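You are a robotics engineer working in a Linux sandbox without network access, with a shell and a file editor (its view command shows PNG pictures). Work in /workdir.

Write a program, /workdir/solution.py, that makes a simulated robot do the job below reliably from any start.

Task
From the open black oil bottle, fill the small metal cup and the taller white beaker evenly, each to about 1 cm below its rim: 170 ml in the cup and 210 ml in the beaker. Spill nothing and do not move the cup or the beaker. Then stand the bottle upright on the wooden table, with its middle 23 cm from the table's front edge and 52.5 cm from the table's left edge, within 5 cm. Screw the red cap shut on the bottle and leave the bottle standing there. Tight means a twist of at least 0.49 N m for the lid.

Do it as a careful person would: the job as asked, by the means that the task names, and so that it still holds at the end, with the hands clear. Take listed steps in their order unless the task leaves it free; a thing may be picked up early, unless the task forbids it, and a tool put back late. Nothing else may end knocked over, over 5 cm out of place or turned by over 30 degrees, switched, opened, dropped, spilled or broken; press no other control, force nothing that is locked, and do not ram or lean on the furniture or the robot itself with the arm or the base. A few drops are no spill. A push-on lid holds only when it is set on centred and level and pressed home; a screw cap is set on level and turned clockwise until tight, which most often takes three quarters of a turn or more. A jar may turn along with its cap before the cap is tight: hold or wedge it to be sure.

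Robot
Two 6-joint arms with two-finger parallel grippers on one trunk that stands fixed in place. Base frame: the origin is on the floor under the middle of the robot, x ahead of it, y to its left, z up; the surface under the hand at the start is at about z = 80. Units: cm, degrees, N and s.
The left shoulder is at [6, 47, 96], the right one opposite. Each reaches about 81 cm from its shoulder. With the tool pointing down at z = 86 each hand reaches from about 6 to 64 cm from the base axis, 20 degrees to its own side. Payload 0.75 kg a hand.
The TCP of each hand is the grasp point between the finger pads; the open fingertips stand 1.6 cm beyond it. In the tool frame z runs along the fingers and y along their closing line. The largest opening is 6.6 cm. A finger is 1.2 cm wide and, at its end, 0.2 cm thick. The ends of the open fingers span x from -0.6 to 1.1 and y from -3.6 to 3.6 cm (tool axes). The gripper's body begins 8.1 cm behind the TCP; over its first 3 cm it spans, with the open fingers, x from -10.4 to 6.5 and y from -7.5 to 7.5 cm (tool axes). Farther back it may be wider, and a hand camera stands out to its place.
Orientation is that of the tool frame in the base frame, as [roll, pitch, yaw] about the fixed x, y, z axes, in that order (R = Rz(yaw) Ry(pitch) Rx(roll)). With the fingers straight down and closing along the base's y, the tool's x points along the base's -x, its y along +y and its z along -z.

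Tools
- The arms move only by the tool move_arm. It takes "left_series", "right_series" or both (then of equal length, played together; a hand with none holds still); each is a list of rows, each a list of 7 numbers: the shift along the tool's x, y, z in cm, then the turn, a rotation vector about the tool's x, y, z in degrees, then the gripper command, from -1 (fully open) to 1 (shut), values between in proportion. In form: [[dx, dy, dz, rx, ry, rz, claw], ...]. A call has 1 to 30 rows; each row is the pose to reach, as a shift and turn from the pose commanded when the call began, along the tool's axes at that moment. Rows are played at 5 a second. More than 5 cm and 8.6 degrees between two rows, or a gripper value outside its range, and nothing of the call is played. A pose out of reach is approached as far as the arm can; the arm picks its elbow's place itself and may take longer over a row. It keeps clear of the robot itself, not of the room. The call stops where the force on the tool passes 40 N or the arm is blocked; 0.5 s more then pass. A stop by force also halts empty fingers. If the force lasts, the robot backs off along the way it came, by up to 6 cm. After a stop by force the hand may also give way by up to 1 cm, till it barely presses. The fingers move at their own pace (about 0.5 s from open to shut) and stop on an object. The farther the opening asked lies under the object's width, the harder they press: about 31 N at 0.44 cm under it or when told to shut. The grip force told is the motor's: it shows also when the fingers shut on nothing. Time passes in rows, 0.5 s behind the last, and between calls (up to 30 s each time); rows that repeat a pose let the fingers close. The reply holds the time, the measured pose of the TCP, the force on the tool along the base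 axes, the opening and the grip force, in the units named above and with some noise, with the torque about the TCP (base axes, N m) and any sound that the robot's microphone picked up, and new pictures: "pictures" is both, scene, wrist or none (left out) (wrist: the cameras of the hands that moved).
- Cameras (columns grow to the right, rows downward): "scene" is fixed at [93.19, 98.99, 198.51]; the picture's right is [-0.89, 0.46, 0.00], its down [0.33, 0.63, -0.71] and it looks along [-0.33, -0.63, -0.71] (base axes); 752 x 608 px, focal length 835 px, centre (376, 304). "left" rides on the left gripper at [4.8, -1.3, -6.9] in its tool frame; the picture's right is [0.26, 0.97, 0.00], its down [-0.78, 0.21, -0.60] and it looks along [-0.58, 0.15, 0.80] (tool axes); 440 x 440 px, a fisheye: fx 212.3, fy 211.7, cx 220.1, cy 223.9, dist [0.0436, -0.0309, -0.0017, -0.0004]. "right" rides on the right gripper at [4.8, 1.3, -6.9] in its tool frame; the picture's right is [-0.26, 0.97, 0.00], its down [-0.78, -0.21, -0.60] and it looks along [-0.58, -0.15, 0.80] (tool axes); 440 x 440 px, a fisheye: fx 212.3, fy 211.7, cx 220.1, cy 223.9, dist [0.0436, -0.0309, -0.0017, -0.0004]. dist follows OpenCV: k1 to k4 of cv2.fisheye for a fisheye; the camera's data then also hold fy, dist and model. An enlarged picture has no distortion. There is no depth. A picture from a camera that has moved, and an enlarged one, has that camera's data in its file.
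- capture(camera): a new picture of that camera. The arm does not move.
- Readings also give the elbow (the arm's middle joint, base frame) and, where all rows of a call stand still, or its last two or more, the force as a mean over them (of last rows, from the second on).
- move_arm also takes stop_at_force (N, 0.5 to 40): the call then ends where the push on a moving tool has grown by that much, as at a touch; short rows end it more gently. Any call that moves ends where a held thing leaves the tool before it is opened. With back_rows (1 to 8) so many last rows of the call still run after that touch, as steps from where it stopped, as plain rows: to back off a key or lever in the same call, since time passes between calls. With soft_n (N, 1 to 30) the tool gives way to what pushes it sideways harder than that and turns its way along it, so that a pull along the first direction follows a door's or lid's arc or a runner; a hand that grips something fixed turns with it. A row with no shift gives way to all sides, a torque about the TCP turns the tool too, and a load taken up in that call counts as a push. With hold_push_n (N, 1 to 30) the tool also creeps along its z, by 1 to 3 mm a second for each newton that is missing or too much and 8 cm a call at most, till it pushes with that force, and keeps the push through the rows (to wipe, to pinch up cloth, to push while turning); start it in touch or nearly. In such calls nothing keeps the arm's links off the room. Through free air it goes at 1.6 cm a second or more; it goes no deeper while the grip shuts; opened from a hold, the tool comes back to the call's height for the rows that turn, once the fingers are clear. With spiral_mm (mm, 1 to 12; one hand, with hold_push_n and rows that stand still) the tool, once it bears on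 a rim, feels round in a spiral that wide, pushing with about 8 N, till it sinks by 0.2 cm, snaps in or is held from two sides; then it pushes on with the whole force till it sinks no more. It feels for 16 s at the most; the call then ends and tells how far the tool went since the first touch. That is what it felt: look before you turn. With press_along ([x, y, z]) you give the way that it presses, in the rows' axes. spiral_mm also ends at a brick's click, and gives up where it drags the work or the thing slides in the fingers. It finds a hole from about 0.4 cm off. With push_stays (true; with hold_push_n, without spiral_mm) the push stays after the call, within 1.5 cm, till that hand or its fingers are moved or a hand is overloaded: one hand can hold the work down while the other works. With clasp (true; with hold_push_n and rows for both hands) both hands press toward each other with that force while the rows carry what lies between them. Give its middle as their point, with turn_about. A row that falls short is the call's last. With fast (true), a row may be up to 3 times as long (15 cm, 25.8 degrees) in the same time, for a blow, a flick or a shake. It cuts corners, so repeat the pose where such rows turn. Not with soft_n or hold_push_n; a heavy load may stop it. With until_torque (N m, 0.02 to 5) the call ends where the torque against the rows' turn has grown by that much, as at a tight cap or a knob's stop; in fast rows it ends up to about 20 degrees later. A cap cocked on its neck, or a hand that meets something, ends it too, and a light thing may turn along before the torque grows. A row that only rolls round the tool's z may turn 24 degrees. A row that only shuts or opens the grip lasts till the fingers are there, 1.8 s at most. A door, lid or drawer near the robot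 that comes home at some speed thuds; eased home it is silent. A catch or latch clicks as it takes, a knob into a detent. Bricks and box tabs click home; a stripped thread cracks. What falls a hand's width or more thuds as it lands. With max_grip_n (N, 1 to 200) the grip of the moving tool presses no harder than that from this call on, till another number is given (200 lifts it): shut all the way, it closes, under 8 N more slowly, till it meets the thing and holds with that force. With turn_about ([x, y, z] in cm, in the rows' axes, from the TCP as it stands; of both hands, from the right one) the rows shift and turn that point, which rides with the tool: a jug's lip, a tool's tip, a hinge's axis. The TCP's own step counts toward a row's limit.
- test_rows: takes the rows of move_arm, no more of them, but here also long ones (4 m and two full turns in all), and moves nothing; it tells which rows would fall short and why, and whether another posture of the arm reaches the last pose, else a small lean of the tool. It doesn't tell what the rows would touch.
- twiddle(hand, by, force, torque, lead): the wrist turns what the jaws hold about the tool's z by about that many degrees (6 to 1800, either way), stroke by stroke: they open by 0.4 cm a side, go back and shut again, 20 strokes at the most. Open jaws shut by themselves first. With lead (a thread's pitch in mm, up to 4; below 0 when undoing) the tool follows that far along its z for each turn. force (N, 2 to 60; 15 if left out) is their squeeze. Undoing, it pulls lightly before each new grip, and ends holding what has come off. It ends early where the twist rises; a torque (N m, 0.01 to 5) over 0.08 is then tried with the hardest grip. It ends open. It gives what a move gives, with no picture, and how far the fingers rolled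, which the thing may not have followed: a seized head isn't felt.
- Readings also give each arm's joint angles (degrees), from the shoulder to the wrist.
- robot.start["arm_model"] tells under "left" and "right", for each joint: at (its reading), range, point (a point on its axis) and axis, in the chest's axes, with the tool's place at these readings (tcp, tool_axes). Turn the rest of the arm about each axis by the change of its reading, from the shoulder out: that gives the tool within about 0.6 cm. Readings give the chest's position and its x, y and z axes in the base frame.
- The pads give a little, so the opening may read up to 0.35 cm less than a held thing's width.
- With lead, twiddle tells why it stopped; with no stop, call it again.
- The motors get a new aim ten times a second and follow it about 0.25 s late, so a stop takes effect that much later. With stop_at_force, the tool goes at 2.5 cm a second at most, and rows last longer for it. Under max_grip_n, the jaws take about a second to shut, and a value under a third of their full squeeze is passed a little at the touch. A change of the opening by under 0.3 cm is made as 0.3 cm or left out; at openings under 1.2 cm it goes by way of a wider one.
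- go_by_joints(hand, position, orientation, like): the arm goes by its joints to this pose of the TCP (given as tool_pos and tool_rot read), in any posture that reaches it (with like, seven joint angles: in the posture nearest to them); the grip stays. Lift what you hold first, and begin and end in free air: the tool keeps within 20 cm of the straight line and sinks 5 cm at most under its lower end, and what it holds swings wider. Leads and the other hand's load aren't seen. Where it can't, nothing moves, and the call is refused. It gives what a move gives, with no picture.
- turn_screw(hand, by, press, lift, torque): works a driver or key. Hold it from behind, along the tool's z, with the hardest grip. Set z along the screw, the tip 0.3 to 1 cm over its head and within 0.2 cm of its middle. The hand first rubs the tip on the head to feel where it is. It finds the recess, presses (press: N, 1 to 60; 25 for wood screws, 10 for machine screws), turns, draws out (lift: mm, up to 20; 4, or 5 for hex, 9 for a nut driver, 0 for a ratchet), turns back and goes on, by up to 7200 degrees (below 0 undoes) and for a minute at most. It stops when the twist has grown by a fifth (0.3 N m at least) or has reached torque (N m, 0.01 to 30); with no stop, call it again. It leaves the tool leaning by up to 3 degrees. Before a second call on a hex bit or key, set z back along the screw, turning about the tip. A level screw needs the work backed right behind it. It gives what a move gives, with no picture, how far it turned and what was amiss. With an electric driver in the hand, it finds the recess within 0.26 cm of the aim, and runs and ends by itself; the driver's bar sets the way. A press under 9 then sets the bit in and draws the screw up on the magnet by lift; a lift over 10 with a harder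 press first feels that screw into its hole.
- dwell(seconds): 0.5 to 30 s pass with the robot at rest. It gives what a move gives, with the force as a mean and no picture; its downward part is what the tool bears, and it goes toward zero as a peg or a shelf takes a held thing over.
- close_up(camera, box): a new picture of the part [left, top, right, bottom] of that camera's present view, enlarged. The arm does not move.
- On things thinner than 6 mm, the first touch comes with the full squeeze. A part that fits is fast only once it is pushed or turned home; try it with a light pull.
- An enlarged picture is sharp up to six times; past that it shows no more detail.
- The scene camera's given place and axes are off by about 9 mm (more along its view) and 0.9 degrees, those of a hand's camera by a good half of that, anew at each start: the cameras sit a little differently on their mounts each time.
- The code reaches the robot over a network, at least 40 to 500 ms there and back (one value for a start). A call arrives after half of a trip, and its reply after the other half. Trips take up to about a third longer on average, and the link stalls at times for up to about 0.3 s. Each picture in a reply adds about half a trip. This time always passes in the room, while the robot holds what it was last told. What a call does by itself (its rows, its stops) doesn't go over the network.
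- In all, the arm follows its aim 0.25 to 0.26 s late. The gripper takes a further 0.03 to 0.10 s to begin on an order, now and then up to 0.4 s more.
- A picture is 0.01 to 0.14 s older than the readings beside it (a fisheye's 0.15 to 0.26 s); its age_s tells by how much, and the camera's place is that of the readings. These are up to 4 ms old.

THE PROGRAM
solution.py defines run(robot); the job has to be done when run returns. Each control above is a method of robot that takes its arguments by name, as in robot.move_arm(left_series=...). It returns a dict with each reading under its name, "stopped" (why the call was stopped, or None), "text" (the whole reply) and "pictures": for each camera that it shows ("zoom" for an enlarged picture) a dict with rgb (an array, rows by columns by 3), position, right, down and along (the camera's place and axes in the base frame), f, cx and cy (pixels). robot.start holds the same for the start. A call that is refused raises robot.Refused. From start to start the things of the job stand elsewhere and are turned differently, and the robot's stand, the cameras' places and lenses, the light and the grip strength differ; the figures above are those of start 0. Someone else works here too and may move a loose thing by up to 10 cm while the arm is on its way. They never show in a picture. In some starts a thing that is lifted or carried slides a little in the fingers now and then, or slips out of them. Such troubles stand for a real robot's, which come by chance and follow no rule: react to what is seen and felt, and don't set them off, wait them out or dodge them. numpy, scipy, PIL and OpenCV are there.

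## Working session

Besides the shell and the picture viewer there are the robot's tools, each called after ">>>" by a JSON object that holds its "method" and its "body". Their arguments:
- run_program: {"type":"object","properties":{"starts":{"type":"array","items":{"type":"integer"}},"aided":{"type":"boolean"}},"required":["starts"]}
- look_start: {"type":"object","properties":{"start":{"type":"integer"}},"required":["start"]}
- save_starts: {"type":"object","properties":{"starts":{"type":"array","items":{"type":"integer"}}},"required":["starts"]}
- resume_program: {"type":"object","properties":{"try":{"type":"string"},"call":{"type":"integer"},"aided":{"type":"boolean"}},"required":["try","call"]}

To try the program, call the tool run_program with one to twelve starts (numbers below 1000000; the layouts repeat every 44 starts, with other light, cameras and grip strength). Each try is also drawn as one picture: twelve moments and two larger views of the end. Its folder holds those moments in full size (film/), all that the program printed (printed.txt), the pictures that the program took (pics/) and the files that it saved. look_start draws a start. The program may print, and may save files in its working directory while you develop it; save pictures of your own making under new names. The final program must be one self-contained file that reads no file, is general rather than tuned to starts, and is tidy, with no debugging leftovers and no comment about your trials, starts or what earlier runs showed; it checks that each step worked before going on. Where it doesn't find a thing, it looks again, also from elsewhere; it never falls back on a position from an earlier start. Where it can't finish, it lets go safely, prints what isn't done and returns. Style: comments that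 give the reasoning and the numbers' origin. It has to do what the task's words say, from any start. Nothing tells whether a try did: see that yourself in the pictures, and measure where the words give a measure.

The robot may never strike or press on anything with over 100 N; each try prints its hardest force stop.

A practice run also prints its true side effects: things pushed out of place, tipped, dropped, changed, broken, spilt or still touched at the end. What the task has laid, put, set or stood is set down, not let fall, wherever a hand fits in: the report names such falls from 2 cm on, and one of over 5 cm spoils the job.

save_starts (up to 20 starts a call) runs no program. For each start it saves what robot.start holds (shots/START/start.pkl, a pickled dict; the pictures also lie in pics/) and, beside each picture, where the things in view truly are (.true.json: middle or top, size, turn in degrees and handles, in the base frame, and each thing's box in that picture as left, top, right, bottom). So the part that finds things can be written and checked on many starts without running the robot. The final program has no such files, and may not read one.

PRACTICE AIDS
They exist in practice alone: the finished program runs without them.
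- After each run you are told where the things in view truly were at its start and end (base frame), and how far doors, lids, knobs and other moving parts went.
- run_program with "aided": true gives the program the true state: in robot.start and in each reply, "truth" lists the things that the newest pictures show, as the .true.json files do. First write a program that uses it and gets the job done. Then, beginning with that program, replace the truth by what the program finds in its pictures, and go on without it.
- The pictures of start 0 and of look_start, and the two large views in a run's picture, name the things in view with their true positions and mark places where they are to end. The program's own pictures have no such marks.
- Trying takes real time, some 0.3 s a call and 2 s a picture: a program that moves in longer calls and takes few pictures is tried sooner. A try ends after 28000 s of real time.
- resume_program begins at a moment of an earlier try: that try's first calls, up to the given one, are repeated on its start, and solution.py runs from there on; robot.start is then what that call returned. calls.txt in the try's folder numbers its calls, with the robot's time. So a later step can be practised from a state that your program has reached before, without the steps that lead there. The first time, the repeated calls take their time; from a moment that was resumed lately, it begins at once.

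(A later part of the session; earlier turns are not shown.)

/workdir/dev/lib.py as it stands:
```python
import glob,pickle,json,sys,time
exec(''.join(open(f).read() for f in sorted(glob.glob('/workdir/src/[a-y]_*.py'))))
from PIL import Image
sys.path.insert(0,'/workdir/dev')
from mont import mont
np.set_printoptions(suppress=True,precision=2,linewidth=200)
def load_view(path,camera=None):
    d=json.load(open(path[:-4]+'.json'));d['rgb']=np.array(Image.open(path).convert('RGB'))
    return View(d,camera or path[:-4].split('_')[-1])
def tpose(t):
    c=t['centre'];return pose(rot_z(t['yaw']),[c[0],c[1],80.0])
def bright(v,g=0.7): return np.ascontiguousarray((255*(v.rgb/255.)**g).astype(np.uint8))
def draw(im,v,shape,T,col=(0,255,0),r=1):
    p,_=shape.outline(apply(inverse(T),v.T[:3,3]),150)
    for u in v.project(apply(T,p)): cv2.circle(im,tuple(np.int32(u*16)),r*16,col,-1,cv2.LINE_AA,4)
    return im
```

```bash
cd /workdir && cat src/h_find.py src/i_scene.py src/j_plan.py
```

```text
# ---------------------------------------------------------------------------------------------
# Finding the table and the things on it
# ---------------------------------------------------------------------------------------------

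def hide_balls(view, balls, grow=0.0):
    """Marks what balls (base frame) cover in a picture."""
    ring = circle(0.0, 1.0, 16)
    for ball in balls:
        to = ball[:3] - view.T[:3, 3]
        if to @ view.T[:3, 2] > ball[3] + grow:
            side = unit(np.cross(to, [0.01, 0.02, 1.0]))
            rim = ball[:3] + (ball[3] + grow) * ring @ np.array([side, np.cross(unit(to), side), to])
            cv2.fillConvexPoly(view.hidden, np.clip(view.project(rim), -3000, 3000).astype(np.int32), 1)
    view.maps.clear()


def grid(xs, ys, z):
    return np.stack(np.meshgrid(xs, ys, [z], indexing="ij"), -1)[:, :, 0]


def ramp(x, zero, one):
    return np.clip((x - zero) / (one - zero), 0.0, 1.0)


def rough_table(view):
    """The table's pose, by laying its rectangle over the orange of the picture seen from above."""
    xs, ys = np.arange(0.0, 120.0), np.arange(-110.0, 110.0)
    uv = view.project(grid(xs, ys, TABLE_Z))
    r, _, b = np.moveaxis(sample(cv2.GaussianBlur(view.pixels, (0, 0), 1.5), uv), 2, 0)
    # Wood has less than 0.55 as much blue as red; floor, robot and wall have 0.7 or more.
    wood = ((2 * ramp(b / (r + 1), 0.72, 0.58) * ramp(r, 40, 70) - 1) * view.usable(uv)).astype(np.float32)
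    border = 5
    mask = np.pad(np.ones((int(TABLE_DEPTH), int(TABLE_WIDTH)), np.float32), border, constant_values=-1)
    score = cv2.matchTemplate(wood, mask, cv2.TM_CCORR)
    i, j = np.unravel_index(score.argmax(), score.shape)
    if score[i, j] < 0.2 * TABLE_DEPTH * TABLE_WIDTH:
        return None
    return pose(None, [xs[i] + (mask.shape[0] - 1) / 2, ys[j] + (mask.shape[1] - 1) / 2, TABLE_Z])


def wood_colour(view, table):
    uv = view.project(apply(table, grid(np.linspace(-27, 27, 28), np.linspace(-50, 50, 50), 0.0)))
    colours = sample(view.pixels, uv)[view.usable(uv)]
    return np.median(colours, 0) if len(colours) else np.median(view.pixels, (0, 1))


# How much a colour, as a share of the wood's in each channel, looks like each thing. Anything
# grey has well over the wood's share of blue; the cap has about half its share of green.
def looks_black(c):
    return ramp(c[..., 2] / c[..., 0], 1.1, 1.35) * (0.4 + 0.6 * ramp(c[..., 0], 0.55, 0.35))


def looks_grey(c):
    return ramp(c[..., 2] / c[..., 0], 1.03, 1.25) * ramp(c[..., 0], 0.15, 0.35)


def looks_red(c):
    return ramp(c[..., 1] / c[..., 0], 0.9, 0.7)


class Thing:
    """A thing of the job. T is its pose as last seen (origin under its middle), or None."""

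    def __init__(self, name, shape, looks, boxes=None, balls=None):
        self.name, self.shape, self.looks = name, shape, looks
        self.round = boxes is None
        self.boxes = boxes              # as an obstacle: (half length, half width, height) each
        self.balls = balls              # as a load
        self.T = None

    @property
    def place(self):
        return self.T[:3, 3]

    @property
    def top(self):
        return apply(self.T, [0.0, 0.0, self.shape.height])

    def standing(self, T, shift, turn=0.0):
        """A node for it standing on the table near T."""
        return Node(T, (shift, shift, 0, 0, 0, 0 if self.round else turn))

    def distance(self, points, T):
        p = (points - T[:3, 3]) @ T[:3, :3]
        if self.round:
            out = np.hypot(p[:, 0], p[:, 1]) - self.shape.high[0]
            return np.hypot(np.maximum(out, 0), np.maximum(p[:, 2] - self.shape.height, 0))
        return np.linalg.norm(np.maximum(np.abs(p)[:, None] - self.boxes, 0), axis=2).min(1)

    def corners(self, T=None):
        """Few points whose hull is nearly the thing."""
        rings = [r[::len(r) // 8] for r in self.shape.rings]
        return apply(self.T if T is None else T, np.concatenate(rings if self.round else rings[2::3]))


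def candidates(view, thing, table, near=None, reach=0.0):
    """Poses on the table where outline and colour speak for the thing, best first, with scores."""
    colours = (cv2.GaussianBlur(view.pixels, (0, 0), 1.0) + 3) / (wood_colour(view, table) + 3)
    likeness = np.where(view.hidden, 0.3, thing.looks(colours)).astype(np.float32)
    shape, found, step = thing.shape, [], 0.6
    tile = grid(np.arange(-7.2, 7.3, step), np.arange(-7.2, 7.3, step), 0.0).reshape(-1, 1, 3)
    for middle in apply(table, grid(np.arange(-22.5, 23, 15), np.arange(-45, 46, 15), 0.0)).reshape(-1, 3):
        if near is not None and np.abs(middle - near)[:2].max() > reach + 7.5:
            continue
        ppcm = view.f[0] / np.linalg.norm(middle - view.T[:3, 3])
        inside = shape.middle + np.outer(np.linspace(-0.4, 0.45, 8), UP * shape.height)
        colour = sample(likeness, view.project(middle + tile + inside)).mean(1)
        spots = middle + tile[colour > 0.25]
        for yaw in [0.0] if thing.round else np.arange(0.0, 180.0, 10.0):
            if not len(spots):
                break
            T = pose(rot_z(yaw), middle)
            points, outward = shape.outline(apply(inverse(T), view.T[:3, 3]), 48)
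            normal = unit(view.project(apply(T, points + 0.01 * outward)) - view.project(apply(T, points)))
            uv = view.project(spots + points @ T[:3, :3].T)
            score = edge_score(view, shape.channels, uv, normal, 1, max(2, round(step * ppcm)))
            score += 0.4 * colour[colour > 0.25]
            found += [(score[k], pose(T[:3, :3], spots[k, 0])) for k in np.argsort(-score)[:40:4]]
    best = []
    for score, T in sorted(found, key=lambda f: -f[0]):
        if near is None or np.linalg.norm(T[:2, 3] - near[:2]) <= reach:
            if all(gap(T, other)[0] > 4.0 for _, other in best):
                best.append((score, T))
        if len(best) == 3:
            break
    return best


class Scene:
    """What is known of the table and its things. Its frame is the base frame as the scene camera
    sees it, which is a centimetre or two off; the arms are calibrated to that same frame."""

    def __init__(self, rig):
        self.rig = rig
        self.camera = self.table = None
        self.bottle = Thing("bottle", BOTTLE, looks_black, BOTTLE_BOXES, BOTTLE_BALLS)
        self.cup = Thing("cup", CUP, looks_grey)
        self.beaker = Thing("beaker", BEAKER, looks_grey)
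        self.cap = Thing("cap", CAP, looks_red, balls=CAP_BALLS)
        self.things = [self.bottle, self.cup, self.beaker, self.cap]

    def standing(self):
        """The things whose place is known and that no hand holds."""
        return [t for t in self.things if t.T is not None and all(h.held is not t for h in self.rig.hands)]

    def hide_arms(self, view, but=None):
        for hand in self.rig.hands:
            balls = body_balls(hand.kin, hand.joints, hand.opening)
            if hand.side == view.camera:
                hide_fingers(view, hand.pose, hand.opening)
                balls = balls[:7]
            if but is not None:         # only what is nearer than this point can hide it
                eye = view.T[:3, 3]
                balls = balls[np.linalg.norm(balls[:, :3] - eye, axis=1) < np.linalg.norm(but - eye) + 4]
            hide_balls(view, balls, 0.3 if hand.fixes else 2.0)

    def hide_things(self, view, behind, T):
        """Hides the things that stand between the camera and the thing behind, at pose T."""
        eye = view.T[:3, 3]
        for thing in self.things:
            if thing is not behind and thing.T is not None:
                middle, far = apply(thing.T, thing.shape.middle), apply(T, behind.shape.middle)
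                apart = np.linalg.norm((middle - far)[:2])
                if apart > 3.5 and np.linalg.norm((middle - eye)[:2]) < np.linalg.norm((far - eye)[:2]):
                    hide_solid(view, thing.corners(), 2)

    def view(self, hand=None):
        """A new picture from the scene camera or a hand's, with the arms marked as hidden."""
        view = self.rig.look(hand.side if hand else "scene")
        if hand:
            view.T = hand.pose @ hand.mount
        elif self.camera is not None:
            view.T = self.camera
        self.hide_arms(view)
        return view

    def find_table(self):
        """Fits the table and the scene camera's pose to the table's edges."""
        view = self.view()
        rough = rough_table(view)
        if rough is None:
            return False
        # The camera is off by 0.9 cm, more along its view, and 0.9 degrees; the table stands square.
        camera = Node(view.given, (0.55, 0.55, 1.4, 0.55, 0.55, 0.55), axes=view.given[:3, :3])
        table = Node(rough, (2, 2, 0, 0, 0, 0.3))
        sight = Sight(view, camera, TABLE, table, 0.1, 300)
        search([sight], [camera, table])
        refine([sight], [camera, table])
        if sight.match < 0.7 or sight.shown < 0.4:
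            return False
        self.camera, self.table = camera.T, table.T
        return True

    def fit(self, view, thing, T, shift=0.6, turn=6.0):
        """Fits a standing thing near T to a picture. Returns its pose and the sight."""
        node = thing.standing(T, shift, turn)
        sight = Sight(view, Node(view.T), thing.shape, node, 0.05 if thing.round else 0.12)
        ppcm = view.f[0] / np.linalg.norm(T[:3, 3] - view.T[:3, 3])
        search([sight], [node], max(1, round(ppcm / 8)), (5, 5, 3, 3, 2), 500)
        refine([sight], [node])
        return node.T, sight

    def close_view(self, view, thing, T, margin=0.25):
        near = self.rig.zoom(view, thing.corners(T), margin)
        self.hide_arms(near, apply(T, thing.shape.middle))
        self.hide_things(near, thing, T)
        return near

    def is_there(self, view, thing):
        """Whether a picture shows the thing where it was last seen; None if too little is in view."""
        view = view.copy()
        self.hide_things(view, thing, thing.T)
        node = thing.standing(thing.T, 0.15, 1.0)
        sight = Sight(view, Node(view.T), thing.shape, node, 0.05 if thing.round else 0.12)
        refine([sight], [node], (1.5, 1.0, 1.0))
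        if sight.shown < 0.4:
            return None
        return sight.match > 0.55 and gap(node.T, thing.T)[0] < 0.5

    def find(self, view, thing):
        """Seeks a thing anywhere on the table and confirms it in an enlarged picture."""
        free = view.copy()
        for other in self.things:
            if other is not thing and other.T is not None:
                hide_solid(free, other.corners(), 1)
        for score, T in candidates(free, thing, self.table):
            if score < 0.6 or any(o is not thing and gap(o.T, T)[0] < 4.0 for o in self.standing()):
                continue
            near = self.close_view(view, thing, T)
            T, sight = self.fit(near, thing, T)
            if sight.match < 0.6 or sight.shown < 0.5:
                continue
            if thing in (self.cup, self.beaker):    # they look alike but for 1.5 cm of height
                twin = self.cup if thing is self.beaker else self.beaker
                if self.fit(near, twin, T, 1.2)[1].match > sight.match:
                    continue
            thing.T = T
            return True
        return False

    def update(self, view=None):
        """Checks that the standing things are where they were, and seeks those that aren't.
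        Returns the things whose place is new or now unknown."""
        view = view or self.view()
        changed = [t for t in self.things if t.T is None]
        changed += [t for t in self.standing() if self.is_there(view, t) is False]
        before = {t: t.T for t in changed}
        for thing in changed:
            thing.T = None
        for thing in sorted(changed, key=self.things.index):
            self.find(view, thing)
        return [t for t in changed if t.T is None or before[t] is None
                or gap(t.T, before[t])[0] > 0.4
                or abs(wrap(azimuth(t.T[:3, 0]) - azimuth(before[t][:3, 0]), 180)) > 2.5]

    def fit_mount(self, hand):
        """Finds how the hand's camera truly sits (off by some 0.5 cm) from the fingers' edges."""
        view = self.rig.look(hand.side)
        camera = Node(hand.mount, (0.45, 0.35, 0.45, 0.3, 0.3, 0.3))
        sight = Sight(view, camera, finger_edges(hand.opening), Node(np.eye(4)), 0.02)
        search([sight], [camera], 1, (17, 17, 9, 9, 5, 5, 3, 3, 2, 2))
        refine([sight], [camera])
        if sight.match > 0.6:
            hand.mount = camera.T
        return sight.match > 0.6

    def fix(self, hand):
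        """Calibrates an arm by what its camera sees of the table and the things."""
        view = self.view(hand)
        shift, turn = (0.7, 1.2) if hand.fixes else (1.5, 3.0)
        camera = Node(view.T, (shift,) * 3 + (turn,) * 3)
        table = Node(self.table, (0.4, 0.4, 0, 0, 0, 0.2))
        sights = [Sight(view, camera, TABLE, table, 0.1, 200)]
        for thing in self.standing():
            own = view.copy()
            self.hide_things(own, thing, thing.T)
            sights.append(Sight(own, camera, thing.shape, thing.standing(thing.T, 0.15, 1.5),
                                0.05 if thing.round else 0.12, 40 if thing is self.cap else 100))
        nodes = [camera] + [s.thing for s in sights]
        search(sights, nodes, 1, (17, 17, 9, 9, 5, 5, 3, 3, 2, 2)[2 if hand.fixes else 0:])
        covariance = refine(sights, nodes)[:6, :6] * np.outer(camera.spread, camera.spread)
        seen = [s for s in sights if s.shown > 0.25]
        if len(seen) < 2 or np.mean([s.match for s in seen]) < 0.6:
            return False
        hand.add_fix(camera.T, covariance)
        return True


# ---------------------------------------------------------------------------------------------
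# Ways through the room
# ---------------------------------------------------------------------------------------------

PLATFORM_X, PLATFORM_Z = 18.5, 83.8     # front edge and top of the robot's own platform
JOINT_WEIGHTS = np.array([1.6, 1.6, 1.2, 0.6, 0.8, 0.4])    # roughly how far each joint throws the hand


def effort(a, b):
    return float(np.linalg.norm((b - a) * JOINT_WEIGHTS))


def between(a, b, step=4.0):
    """Postures from just after a up to b, on a straight line of the joints."""
    n = max(1, math.ceil(np.abs((b - a) * JOINT_WEIGHTS).max() / step))
    return [a + (b - a) * (i + 1) / n for i in range(n)]


class Space:
    """The room as one arm meets it. load is a thing in the fingers with its pose in the tool's frame.
    places puts things elsewhere (None: out of the way), and other replaces the other arm's balls."""

    def __init__(self, scene, hand, opening=FULL_OPENING, load=None, places=None, other=None):
        self.kin, self.opening, self.load = hand.kin, opening, load
        self.places = {t: t.T for t in scene.standing()} | (places or {})
        self.places = {t: T for t, T in self.places.items() if T is not None}
        self.other = scene.rig.other(hand).balls() if other is None else other
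        # A thing that hasn't been found might stand anywhere.
        self.floor = TABLE_Z + max([0.0] + [t.shape.height for t in scene.things[:3] if t.T is None])
        self.back = scene.table[0, 3] + TABLE_DEPTH / 2 + 8.0       # a wall stands behind the table

    def balls(self, q):
        balls = body_balls(self.kin, q, self.opening)[2:]
        if self.load:
            thing, grasp = self.load
            return np.concatenate([balls, placed(self.kin.chain(q)[2] @ grasp, thing.balls)])
        return balls

    def gaps(self, balls):
        """The distance of each ball from everything in the way."""
        p = balls[:, :3]
        foot = np.hypot(*(p[:, :2] - self.kin.shoulder[:2]).T)
        base = np.hypot(np.maximum(foot - 9.0, 0), np.maximum(p[:, 2] - 100.0, 0))
        base[:3] = np.inf
        d = [p[:, 2] - self.floor, self.back - p[:, 0], p[:, 0] + 12.0, base,
             np.hypot(np.maximum(p[:, 0] - PLATFORM_X, 0), np.maximum(p[:, 2] - PLATFORM_Z, 0))]
        d += [thing.distance(p, T) for thing, T in self.places.items()]
        if len(self.other):
            d.append((cdist(p, self.other[:, :3]) - self.other[:, 3]).min(1) - 1.0)
        return np.min(d, axis=0) - balls[:, 3]

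    def room(self, q):
        balls = self.balls(q)
        own = (cdist(balls[12:, :3], balls[:4, :3]) - balls[12:, 3:] - balls[:4, 3]).min()
        return min(self.gaps(balls).min(), own)

    def paths(self, poses, need, margin=3.0):
        """Each way for the arm to follow the poses with need cm of room and margin degrees from its
        limits, with a grade from 0 to 1 for how much it has of both."""
        for q in self.kin.solve(poses[0]):
            path = self.kin.follow(q, poses)
            if path and (spare := min(map(self.kin.margin, path))) > margin:
                if (room := min(map(self.room, path))) > need:
                    yield path, min(1.0, spare / 20.0, room / 3.5)

    def allows(self, q, need):
        if min((q - self.kin.low).min(), (self.kin.high - q).min()) < 1.0:
            return False
        if self.load and self.load[0].shape is BOTTLE:  # open: it stays within 25 degrees of upright
            if (self.kin.chain(q)[2] @ self.load[1])[2, 2] < 0.9:
                return False
        return self.room(q) >= need

    def stopovers(self, a, b, count):
        """Postures to go by: the tool between both ends, but higher and scattered."""
        rng, A, B = np.random.default_rng(0), self.kin.chain(a)[2], self.kin.chain(b)[2]
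        for i in range(count):
            t = rng.choice([0.0, 1.0, rng.uniform()])
            T = shifted(blend(A, B, t), [*rng.normal(0, 2 + 12 * i / count, 2), rng.uniform(0, 25)])
            T = turned(T, [0, 0, rng.normal(0, 40 * i / count)], T[:3, 3])
            yield from self.kin.solve(T)
            if not self.load:
                yield a + t * (b - a) + rng.normal([0, -25, 0, 0, 0, 0], [10, 15, 20, 20, 20, 20])

    def route(self, a, b, need=3.0, count=60):
        """Postures from a to b that keep need cm from everything (less near an end that has less),
        or None. Shortest way over scattered stopovers; a leg is checked only when it is wanted."""
        ends = [(self.kin.chain(q)[2][:3, 3], self.room(q)) for q in (a, b)]

        def free(q):
            tool = self.kin.chain(q)[2][:3, 3]
            return self.allows(q, min([need] + [room - 0.2 + 0.15 * np.linalg.norm(tool - p)
                                                for p, room in ends]))

        if all(map(free, between(a, b))):
            return between(a, b)
        nodes = np.array([a, b] + [q for q in self.stopovers(a, b, count) if free(q)])
        cost = cdist(*[nodes * JOINT_WEIGHTS] * 2) + 5.0
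        cost[0, 1] = cost[1, 0] = np.inf
        checked = set()
        for _ in range(3 * count):
            length, before = dijkstra(cost, indices=1, return_predecessors=True)
            if not np.isfinite(length[0]):
                break
            way = [0]
            while way[-1] != 1:
                way.append(before[way[-1]])
            for i, j in zip(way, way[1:]):
                if (i, j) not in checked and not all(map(free, between(nodes[i], nodes[j]))):
                    cost[i, j] = cost[j, i] = np.inf
                    break
                checked.add((i, j))
            else:
                return [q for i, j in zip(way, way[1:]) for q in between(nodes[i], nodes[j])]
        return None


def in_sight(eye, points, balls):
    """The share of the points that no ball hides from the eye."""
    to, at = points - eye, balls[:, :3] - eye
    along = np.clip(to @ at.T / (to * to).sum(1)[:, None], 0.0, 1.0)
    miss = np.linalg.norm(along[..., None] * to[:, None] - at, axis=2)
    return float((miss > balls[:, 3]).all(1).mean())
```

```bash
cd /workdir && cat src/k_choose.py dev/fake.py dev/t_plan.py exp/common.py
```

```text
# ---------------------------------------------------------------------------------------------
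# Choosing grasps and postures. The right arm pours and holds the bottle, since the cup and the
# beaker stand on its side; the left one brings the cap.
# ---------------------------------------------------------------------------------------------

PADS = np.array([0.3, 0.0, 1.0])    # where the fingers bear on a thing, in the tool's frame
BODY_WIDTH, NECK_WIDTH, CAP_WIDTH = 5.75, 3.3, 3.85     # as the opening reads on them
# Holds across the bottle's flat sides, as (pitch, height): over its middle, so that its weight
# doesn't twist it in the fingers, and high enough for the hand to clear the table while pouring.
BODY_HOLDS = [(10.0, 11.0), (0.0, 12.5), (20.0, 12.5)]
CAP_PITCHES = (55.0, 45.0, 65.0, 35.0)  # leaning, the hand reaches farther than straight down


class Grasp:
    """A way to take a thing: tool is the hand's pose in the thing's frame, and the hand comes in
    along the thing-frame vector entry."""

    def __init__(self, az, pitch, roll, height, width, entry=None):
        R = tool_axes(az, pitch, roll)
        self.pitch, self.width = pitch, width
        self.tool = pose(R, height * UP - R @ PADS)
        self.entry = 7.0 * R[:, 2] - UP if entry is None else entry

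    def poses(self, T, lift=4.0):
        """From the lifted pose down to the grasp and out again."""
        at = T @ self.tool
        return [shifted(at, lift * UP), at] + line(at, shifted(at, -T[:3, :3] @ self.entry), 4.0)

    def clears(self, thing):
        balls = placed(self.tool, GRIPPER_BALLS)
        return (thing.distance(balls[:, :3], np.eye(4)) - balls[:, 3]).min() > 0.0


def body_grasps(holds):
    return [Grasp(az, pitch, 0.0, height, BODY_WIDTH, 10.5 * heading(az) - UP)
            for pitch, height in holds for az in (0.0, 180.0)]


def neck_grasps():
    return [Grasp(az, pitch, 0.0, 20.7, NECK_WIDTH) for pitch in (50.0, 30.0) for az in range(0, 360, 20)]


def cap_grasps(pitch):
    return [Grasp(az, pitch, 0.0, 1.3, CAP_WIDTH) for az in range(0, 360, 15)]


def reachable(scene, hand, thing, T, grasps, need=1.2, **changes):
    """(grade, grasp, postures along its poses) for the grasps that fit a thing at T, best first."""
    space = Space(scene, hand, places={**changes.pop("places", {}), thing: None}, **changes)
    found = []
    for grasp in grasps:
        poses = grasp.poses(T)
        if thing is scene.cap:      # the fingertips and the camera must come close to the table
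            space.floor = TABLE_Z - 3.0
        if grasp.clears(thing):
            found += [(grade - effort(hand.joints, path[-1]) / 1000, grasp, path)
                      for path, grade in space.paths(poses, need)]
    return sorted(found, key=lambda f: -f[0])


class Pour:
    """The bottle tilted over a flat side, its lip above a vessel and its stream toward azimuth way.
    side says which flat side goes down."""

    TILTS = np.arange(0.0, 116.0, 5.0)
    SHORT = 0.7     # the stream lands 0.3 to 1.3 cm ahead of the lip at the flow used here

    def __init__(self, vessel, way, side):
        self.vessel, self.way, self.side = vessel, way, side
        self.heights = self.path = None

    def bottle(self, tilt, height):
        R = rot_z(self.way) @ rot_y(tilt) @ rot_z(-90.0 * self.side)
        lip = self.vessel.top + height * UP - self.SHORT * heading(self.way)
        return pose(R, lip - R @ [0.0, 1.55 * self.side, NECK_TOP])

    def poses(self, space):
        """The hand's poses at TILTS, with the lip as low as leaves room around hand and bottle."""
        thing, grasp = space.load
        balls = np.concatenate([placed(inverse(grasp), hand_balls(BODY_WIDTH)), thing.balls])
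        height, heights = 2.5, []
        for tilt in self.TILTS[::-1]:
            need = np.interp(tilt, [45.0, 80.0], [4.0, 1.7])    # more while the move is fast
            for _ in range(25):
                lack = need - space.gaps(placed(self.bottle(tilt, height), balls)).min()
                if lack < 0.05:
                    break
                height += max(lack, 0.2)
            heights.append(height)
        # Upward steps are spread over the tilts before them, which keeps the path smooth.
        heights = np.array(heights[::-1])
        self.heights = np.maximum(heights, ndimage.uniform_filter1d(heights, 3, mode="nearest"))
        return [self.bottle(t, h) @ inverse(grasp) for t, h in zip(self.TILTS, self.heights)]

    def posture(self, tilt):
        return np.array([np.interp(tilt, self.TILTS, column) for column in np.array(self.path).T])

    def seen_from(self, eye, space, others):
        """How much shows of the far wall where the level will stand, and of the bottle's shoulders."""
        top = self.vessel.top
        if eye[2] - top[2] < 0.55 * np.linalg.norm((eye - top)[:2]):     # too flat to look in
            return 0.0
        far = azimuth(top - eye)
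        wall = np.array([top + 3.0 * heading(far + a) - UP for a in range(-70, 71, 10)])
        shares = []
        for tilt in (85.0, 100.0):
            q = self.posture(tilt)
            arm = np.concatenate([body_balls(space.kin, q, BODY_WIDTH), others])
            B = space.kin.chain(q)[2] @ space.load[1]
            neck = apply(B, [[x, 0.0, z] for x, z in ((-5, 15), (-3, 18), (0, 19), (0, 21), (3, 18), (5, 15))])
            shares += [in_sight(eye, wall, np.concatenate([arm, placed(B, BOTTLE_BALLS)]) + [0, 0, 0, 0.4]),
                       in_sight(eye, neck, arm)]
        return min(shares)


def pours(scene, vessel, grasp, other=None):
    """(grade, pour, share the scene camera sees) for the ways to pour into a vessel, best first."""
    hand, found = scene.rig.right, []
    space = Space(scene, hand, BODY_WIDTH, (scene.bottle, grasp), {scene.bottle: None}, other)
    for way in range(0, 360, 15):
        for side in (1, -1):
            trial = Pour(vessel, way, side)
            if not hand.kin.solve(trial.bottle(90.0, 3.0) @ inverse(grasp)):
                continue
            poses = trial.poses(space)
            drop = np.interp(85.0, Pour.TILTS, trial.heights)
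            for path, grade in space.paths(poses, 1.2) if drop < 6.0 else []:
                pour = copy.copy(trial)
                pour.path = path
                seen = pour.seen_from(scene.camera[:3, 3], space, space.other)
                spare = min(map(hand.kin.margin, path))
                grade = min(1.0, spare / 15.0) + min(seen, 0.7) - 0.15 * drop
                found.append((grade - effort(hand.joints, path[0]) / 1000, pour, seen))
    return sorted(found, key=lambda f: -f[0])


def cap_hold(neck, az, pitch):
    """The hand's pose with the pads on a cap that sits on the bottle standing at neck."""
    return shifted(Grasp(az, pitch, 0.0, SEATED + 1.3, CAP_WIDTH).tool, neck)


SEATED = 20.75      # height of the cap's lower edge on the bottle, before it is turned


def best_stroke(scene, place, pitch, holder):
    """The widest clockwise stroke of the left hand round a bottle standing at place, as the
    azimuths it goes through and its postures; holder is the right arm's balls."""
    hand = scene.rig.left
    space = Space(scene, hand, FULL_OPENING, places={scene.bottle: None, scene.cap: None}, other=holder)
    middle, best = azimuth(place - hand.kin.shoulder), []
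    for branch in (0, 1):
        run = []
        for az in middle + np.arange(75.0, -76.0, -7.5):
            T = cap_hold(place, az, pitch)
            # It must also reach 4 cm higher, where it comes from and goes to.
            q, above = hand.kin.solve(T), hand.kin.solve(shifted(T, 4.0 * UP))
            if q and above and hand.kin.margin(q[branch]) > 4.0 and space.room(q[branch]) > 1.0:
                joined = run and np.abs(q[branch] - run[-1][1]).max() < 25.0
                run = (run if joined else []) + [(az, q[branch])]
            else:
                run = []
            if len(run) > len(best):
                best = run
    spare = max(0, len(best) - 15) // 2     # 105 degrees are enough; keep the middle
    best = best[spare:spare + 15]
    return [az for az, _ in best], [q for _, q in best]


def stands(scene, grasp, goal):
    """(grade, the bottle's pose, postures down to it) for standing the bottle so that the right hand
    can keep hold and the left can fetch the cap and screw it on; best first. The places lie
    within 3 cm of the goal, of the 5 allowed, and the nearest good one ends the search."""
    rig, found = scene.rig, []
    space = Space(scene, rig.right, FULL_OPENING, places={scene.bottle: None}, other=np.zeros((0, 4)))
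    back = inverse(grasp)[:3, 2] * [1, 1, 0]
    for off in (0.0, 1.5, 3.0):
        for place in [goal + off * heading(a) for a in range(0, 360, 45 if off else 360)]:
            holds = []
            for yaw in range(0, 360, 15):
                B = pose(rot_z(yaw), place)
                at = B @ inverse(grasp)
                balls = placed(shifted(B, 10.0 * UP), BOTTLE_BALLS)
                balls[:, 2] -= 10.0
                if any((t.distance(balls[:, :3], T) - balls[:, 3]).min() < 1.5 for t, T in space.places.items()):
                    continue
                out = shifted(at, UP - 9.0 * unit(B[:3, :3] @ back))
                poses = [shifted(at, 11.0 * UP), shifted(at, 4.0 * UP), at, blend(at, out, 0.5), out]
                holds += [(grade - effort(rig.right.joints, path[0]) / 1000, B, path[:3])
                          for path, grade in space.paths(poses, 1.2)]
            for grade, B, path in sorted(holds, key=lambda f: -f[0])[:3]:
                ease = capping(scene, B, body_balls(rig.right.kin, path[-1], BODY_WIDTH))[0]
                found.append((min(grade + 0.3, 1.0) + 2.0 * ease - 0.1 * off, B, path))
                if ease > 0.9:
                    break
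        found.sort(key=lambda f: -f[0])
        if found and found[0][0] > 2.4:
            break
    return found


def capping(scene, B, holder):
    """(ease from 0 to 1, pitch, stroke) for screwing the cap on a bottle at B. The hand keeps one
    pitch from the table to the neck, so that the cap arrives level."""
    best = (0.0, None, None)
    for pitch in CAP_PITCHES:
        stroke = best_stroke(scene, B[:3, 3], pitch, holder)
        ease = min(1.0, 7.5 * (len(stroke[0]) - 1) / 75.0)
        if ease > max(best[0], 0.3) and scene.cap.T is not None and not scene.rig.left.held:
            ways = reachable(scene, scene.rig.left, scene.cap, scene.cap.T, cap_grasps(pitch),
                             places={scene.bottle: B}, other=holder)
            ease = min(ease, 0.7 + ways[0][0]) if ways else 0.0
        if ease > max(best[0], 0.3):
            best = (ease, pitch, stroke)
        if best[0] > 0.9:
            break
    return best


def handovers(scene, holds):
    """(grade, hand, grasp, postures, new pose) for setting the bottle where the right hand can take
    it by the body; best first. It is carried just above the table, so the way must be free."""
    rig, bottle, nobody = scene.rig, scene.bottle, np.zeros((0, 4))
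    grasps = [(hand, *way) for hand in rig.hands for way in
              reachable(scene, hand, bottle, bottle.T, body_grasps(BODY_HOLDS[:1]) + neck_grasps(),
                        other=nobody)]
    others, targets = [t for t in scene.standing() if t is not bottle], []
    yaw = azimuth(bottle.T[:3, 0])
    for place in bottle.place + grid(np.arange(-25.0, 26.0, 5.0), np.arange(-20.0, 21.0, 5.0), 0.0).reshape(-1, 3):
        if (np.abs(place - scene.table[:3, 3])[:2] < [TABLE_DEPTH / 2 - 9, TABLE_WIDTH / 2 - 9]).all():
            for skew in (-60, -30, 0, 30, 60):
                turn = wrap(azimuth(place - rig.right.kin.shoulder) + skew - yaw, 180.0)
                cost = np.linalg.norm(place - bottle.place) / 40 + abs(turn) / 200
                targets.append((cost, pose(rot_z(yaw + turn), place)))
    found = []
    for cost, B in sorted(targets, key=lambda t: t[0]):
        if found and 2.0 - cost < found[0][0]:
            break
        way = [bottle.T] + line(bottle.T, B, 3.0, 10.0)
        rooms = [min([9.0] + [(t.distance(apply(T, BOTTLE_BALLS[:, :3]), t.T) - BOTTLE_BALLS[:, 3]).min()
                              for t in others]) for T in way]
        if rooms[-1] < 2.5 or min(rooms) < min(2.0, rooms[0] - 0.3):
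            continue
        takes = reachable(scene, rig.right, bottle, B, body_grasps(holds), other=nobody)
        for hand, grade, grasp, path in grasps if takes else []:
            poses = [shifted(T, 1.5 * UP) @ grasp.tool for T in way] + grasp.poses(B)[1:]
            carry = hand.kin.follow(path[1], poses)
            if carry is None or (spare := min(map(hand.kin.margin, carry))) < 3.0:
                continue
            # A bottle that slides a little is still held by its body, but not by its neck.
            grade = min(grade + 0.3, spare / 12.0, 0.8) + 0.2 * (grasp.width == BODY_WIDTH)
            grade += min(takes[0][0] + 0.2, 1.0) - cost
            space = Space(scene, hand, places={bottle: None}, other=nobody)
            if (not found or grade > found[0][0] - 0.1) and min(map(space.room, carry)) > 1.5:
                found = sorted(found + [(grade, hand, grasp, path, B)], key=lambda f: -f[0])
    return found


exec(open('/workdir/dev/lib.py').read())
def layouts():
    L={}
    for i in list(range(48))+[88,89]:
        for c in ['left','right','scene']:
            for t in json.load(open(f'/workdir/shots/{i}/pics/000_{c}.true.json'))['things']: L.setdefault(i%44,{})[t['name']]=t
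    return L
LAY=layouts()
class R: pass
def put(h,q):
    full=np.zeros(7);full[JOINTS]=q;T=h.kin.chain(q)[2]
    h.rig.last.update({h.side+'_joint angles':full,h.side+'_tool_pos':T[:3,3],h.side+'_tool_rot':Rotation.from_matrix(T[:3,:3]).as_euler('xyz',degrees=True)})
def fake(i):
    r=R();r.start=pickle.load(open(f'/workdir/shots/{i}/start.pkl','rb'));rig=Rig(r);sc=Scene(rig);L=LAY[i%44]
    sc.camera=View(r.start['pictures']['scene'],'scene').T
    sc.table=pose(None,L['long wooden table']['top'] if 'long wooden table' in L else [50,7.5,80])
    for t,n in zip(sc.things,('motor oil bottle','oil cup','coolant beaker','lid')): t.T=tpose(L[n]) if n in L else None
    return rig,sc
exec(open('/workdir/dev/fake.py').read())
PARK=np.array([-10,-35,115,0,90,0.])
for i in eval(sys.argv[1]):
    rig,sc=fake(i);t0=time.time();put(rig.left,PARK);out=f'{i:2d}'
    ways=reachable(sc,rig.right,sc.bottle,sc.bottle.T,body_grasps(BODY_HOLDS))
    if ways and ways[0][0]>0.25: out+=f' direct {ways[0][0]:.2f} p{ways[0][1].pitch:.0f}'
    else:
        ho=handovers(sc,BODY_HOLDS[:1])
        if not ho: print(i,'NO HANDOVER');continue
        g,h,gr,path,B=ho[0];out+=f' move {g:.2f} {h.side[0]} w{gr.width} {gap(B,sc.bottle.T)[0]:.0f}cm {gap(B,sc.bottle.T)[1]:.0f}d';sc.bottle.T=B
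        ways=reachable(sc,rig.right,sc.bottle,sc.bottle.T,body_grasps(BODY_HOLDS))
    out+=f' [{time.time()-t0:.1f}]';t0=time.time()
    h=rig.right;_,gr,path=ways[0];put(h,path[0]);h.held=sc.bottle;h.grasp=inverse(gr.tool)
    sp=Space(sc,h,BODY_WIDTH,(sc.bottle,h.grasp))
    for v in (sc.cup,sc.beaker):
        ps=pours(sc,v,h.grasp)
        for k,(g,p,seen) in enumerate(ps):
            way=sp.route(h.joints,p.path[0])
            if way: out+=f' | n{len(ps)} k{k} see{seen:.2f} h{p.heights[17]:.1f} m{min(map(h.kin.margin,p.path)):.0f} r{len(way)}';put(h,p.path[0]);break
        else: out+=' | NO POUR'
    out+=f' [{time.time()-t0:.1f}]';t0=time.time()
    goal=sc.table[:3,3]+[-7,0,0];ss=stands(sc,h.grasp,goal)
    for k,(g,B,path) in enumerate(ss):
        way=sp.route(h.joints,path[0])
        if way:
            put(h,path[-1]);e,pitch,stroke=capping(sc,B,body_balls(h.kin,path[-1],BODY_WIDTH))
            out+=f' | g{g:.2f} k{k} off{np.linalg.norm(B[:3,3]-goal):.1f} r{len(way)} e{e:.2f} p{pitch} span{0 if not stroke else 7.5*(len(stroke[0])-1)}';break
    else: out+=' | NO STAND'
    print(out+f' [{time.time()-t0:.1f}]',flush=True)
import pickle
def truth(rig, name):
    for t in rig.last.get('truth', []):
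        if name in t['name']:
            rig.__dict__.setdefault('known', {})[name] = t
    return rig.__dict__.get('known', {}).get(name)
def tpos(rig, name):
    t = truth(rig, name)
    return None if t is None else np.array(t.get('centre', t.get('top')))
def cube(c, r):
    return np.array([c + np.array(r) * [x, y, z] for x in (-1, 1) for y in (-1, 1) for z in (-1, 1)])
LOG=open('log.txt','w')
np.set_printoptions(suppress=True, linewidth=200)
def log(*a):
    print(*a,file=LOG,flush=True)
def st(rig,h,tag,thing=None):
    b=truth(rig,thing) if thing else {}
    log(tag,'t',rig.last['time'],'tcp',h.pose[:3,3].round(2),'lag',(h.commanded[:3,3]-h.pose[:3,3]).round(2),vec_of(h.commanded[:3,:3]@h.pose[:3,:3].T).round(1),'q',h.joints.round(1),'op',h.opening,'F',h.reading('wrist_force'),*[v for k,v in (b or {}).items() if k not in('name','size','box','foot_top_z')], rig.last['stopped'] or '')
import time
NAMES={'bottle':'bottle','cup':'cup','beaker':'beaker','cap':'lid'}
def report(rig,sc):
    tt=truth(rig,'table'); off=sc.table[:3,3]-tt['top'] if tt else np.zeros(3)
    for t in sc.things:
        p=tpos(rig,NAMES[t.name])
        log(t.name,None if t.T is None else t.place[:2].round(2),None if p is None or t.T is None else (t.place-off-p)[:2].round(2), '' if t.round or t.T is None or p is None else round(wrap(azimuth(t.T[:3,0])-truth(rig,'bottle')['yaw'],180),1))
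def begin(robot):
    rig=Rig(robot); sc=Scene(rig)
    sc.find_table(); sc.update(); report(rig,sc)
    for h in rig.hands: log(h.side,sc.fit_mount(h),sc.fix(h),h.errors.round(2))
    return rig,sc
import base64,zlib
CALLS=[0]
_call=Rig.call
def _counted(self,name,**a):
    r=_call(self,name,**a); CALLS[0]+=1; return r
Rig.call=_counted
def save(sc,tag,**extra):
    rig=sc.rig; rig.call('dwell',seconds=0.5)
    light=lambda d:{k:v for k,v in d.items() if k!='pictures'}
    start=light(rig.robot.start); start['pictures']={s:{**rig.robot.start['pictures'][s],'rgb':np.zeros((8,8,3),np.uint8)} for s in('left','right')}
    d=dict(start=start,last=light(rig.last),call=CALLS[0],camera=sc.camera,table=sc.table,things=[t.T for t in sc.things],extra=extra,known=rig.__dict__.get('known',{}),
      hands=[{k:(v.name if k=='held' and v else v) for k,v in h.__dict__.items() if k not in('rig','kin','nominal')} for h in rig.hands])
    open(f'ck_{tag}_{CALLS[0]}.txt','w').write("CHECKPOINT="+repr(base64.b64encode(zlib.compress(pickle.dumps(d))))+"\n"); log('saved',tag,CALLS[0])
def restore(robot):
    d=pickle.loads(zlib.decompress(base64.b64decode(CHECKPOINT)))
    class Old: start=d['start']
    rig=Rig(Old); rig.last=d['last']; rig.known=d['known']; CALLS[0]=d['call']
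    class Proxy:
        start=d['start']
        def __getattr__(s,n): return getattr(robot,n)
    rig.robot=Proxy(); sc=Scene(rig); sc.camera,sc.table=d['camera'],d['table']
    for t,T in zip(sc.things,d['things']): t.T=T
    for h,s in zip(rig.hands,d['hands']):
        h.__dict__.update(s); h.kin=h.nominal.moved(h.errors[:6],h.errors[6:]); h.held=getattr(sc,s['held']) if s['held'] else None
    return rig,sc,d['extra']
```

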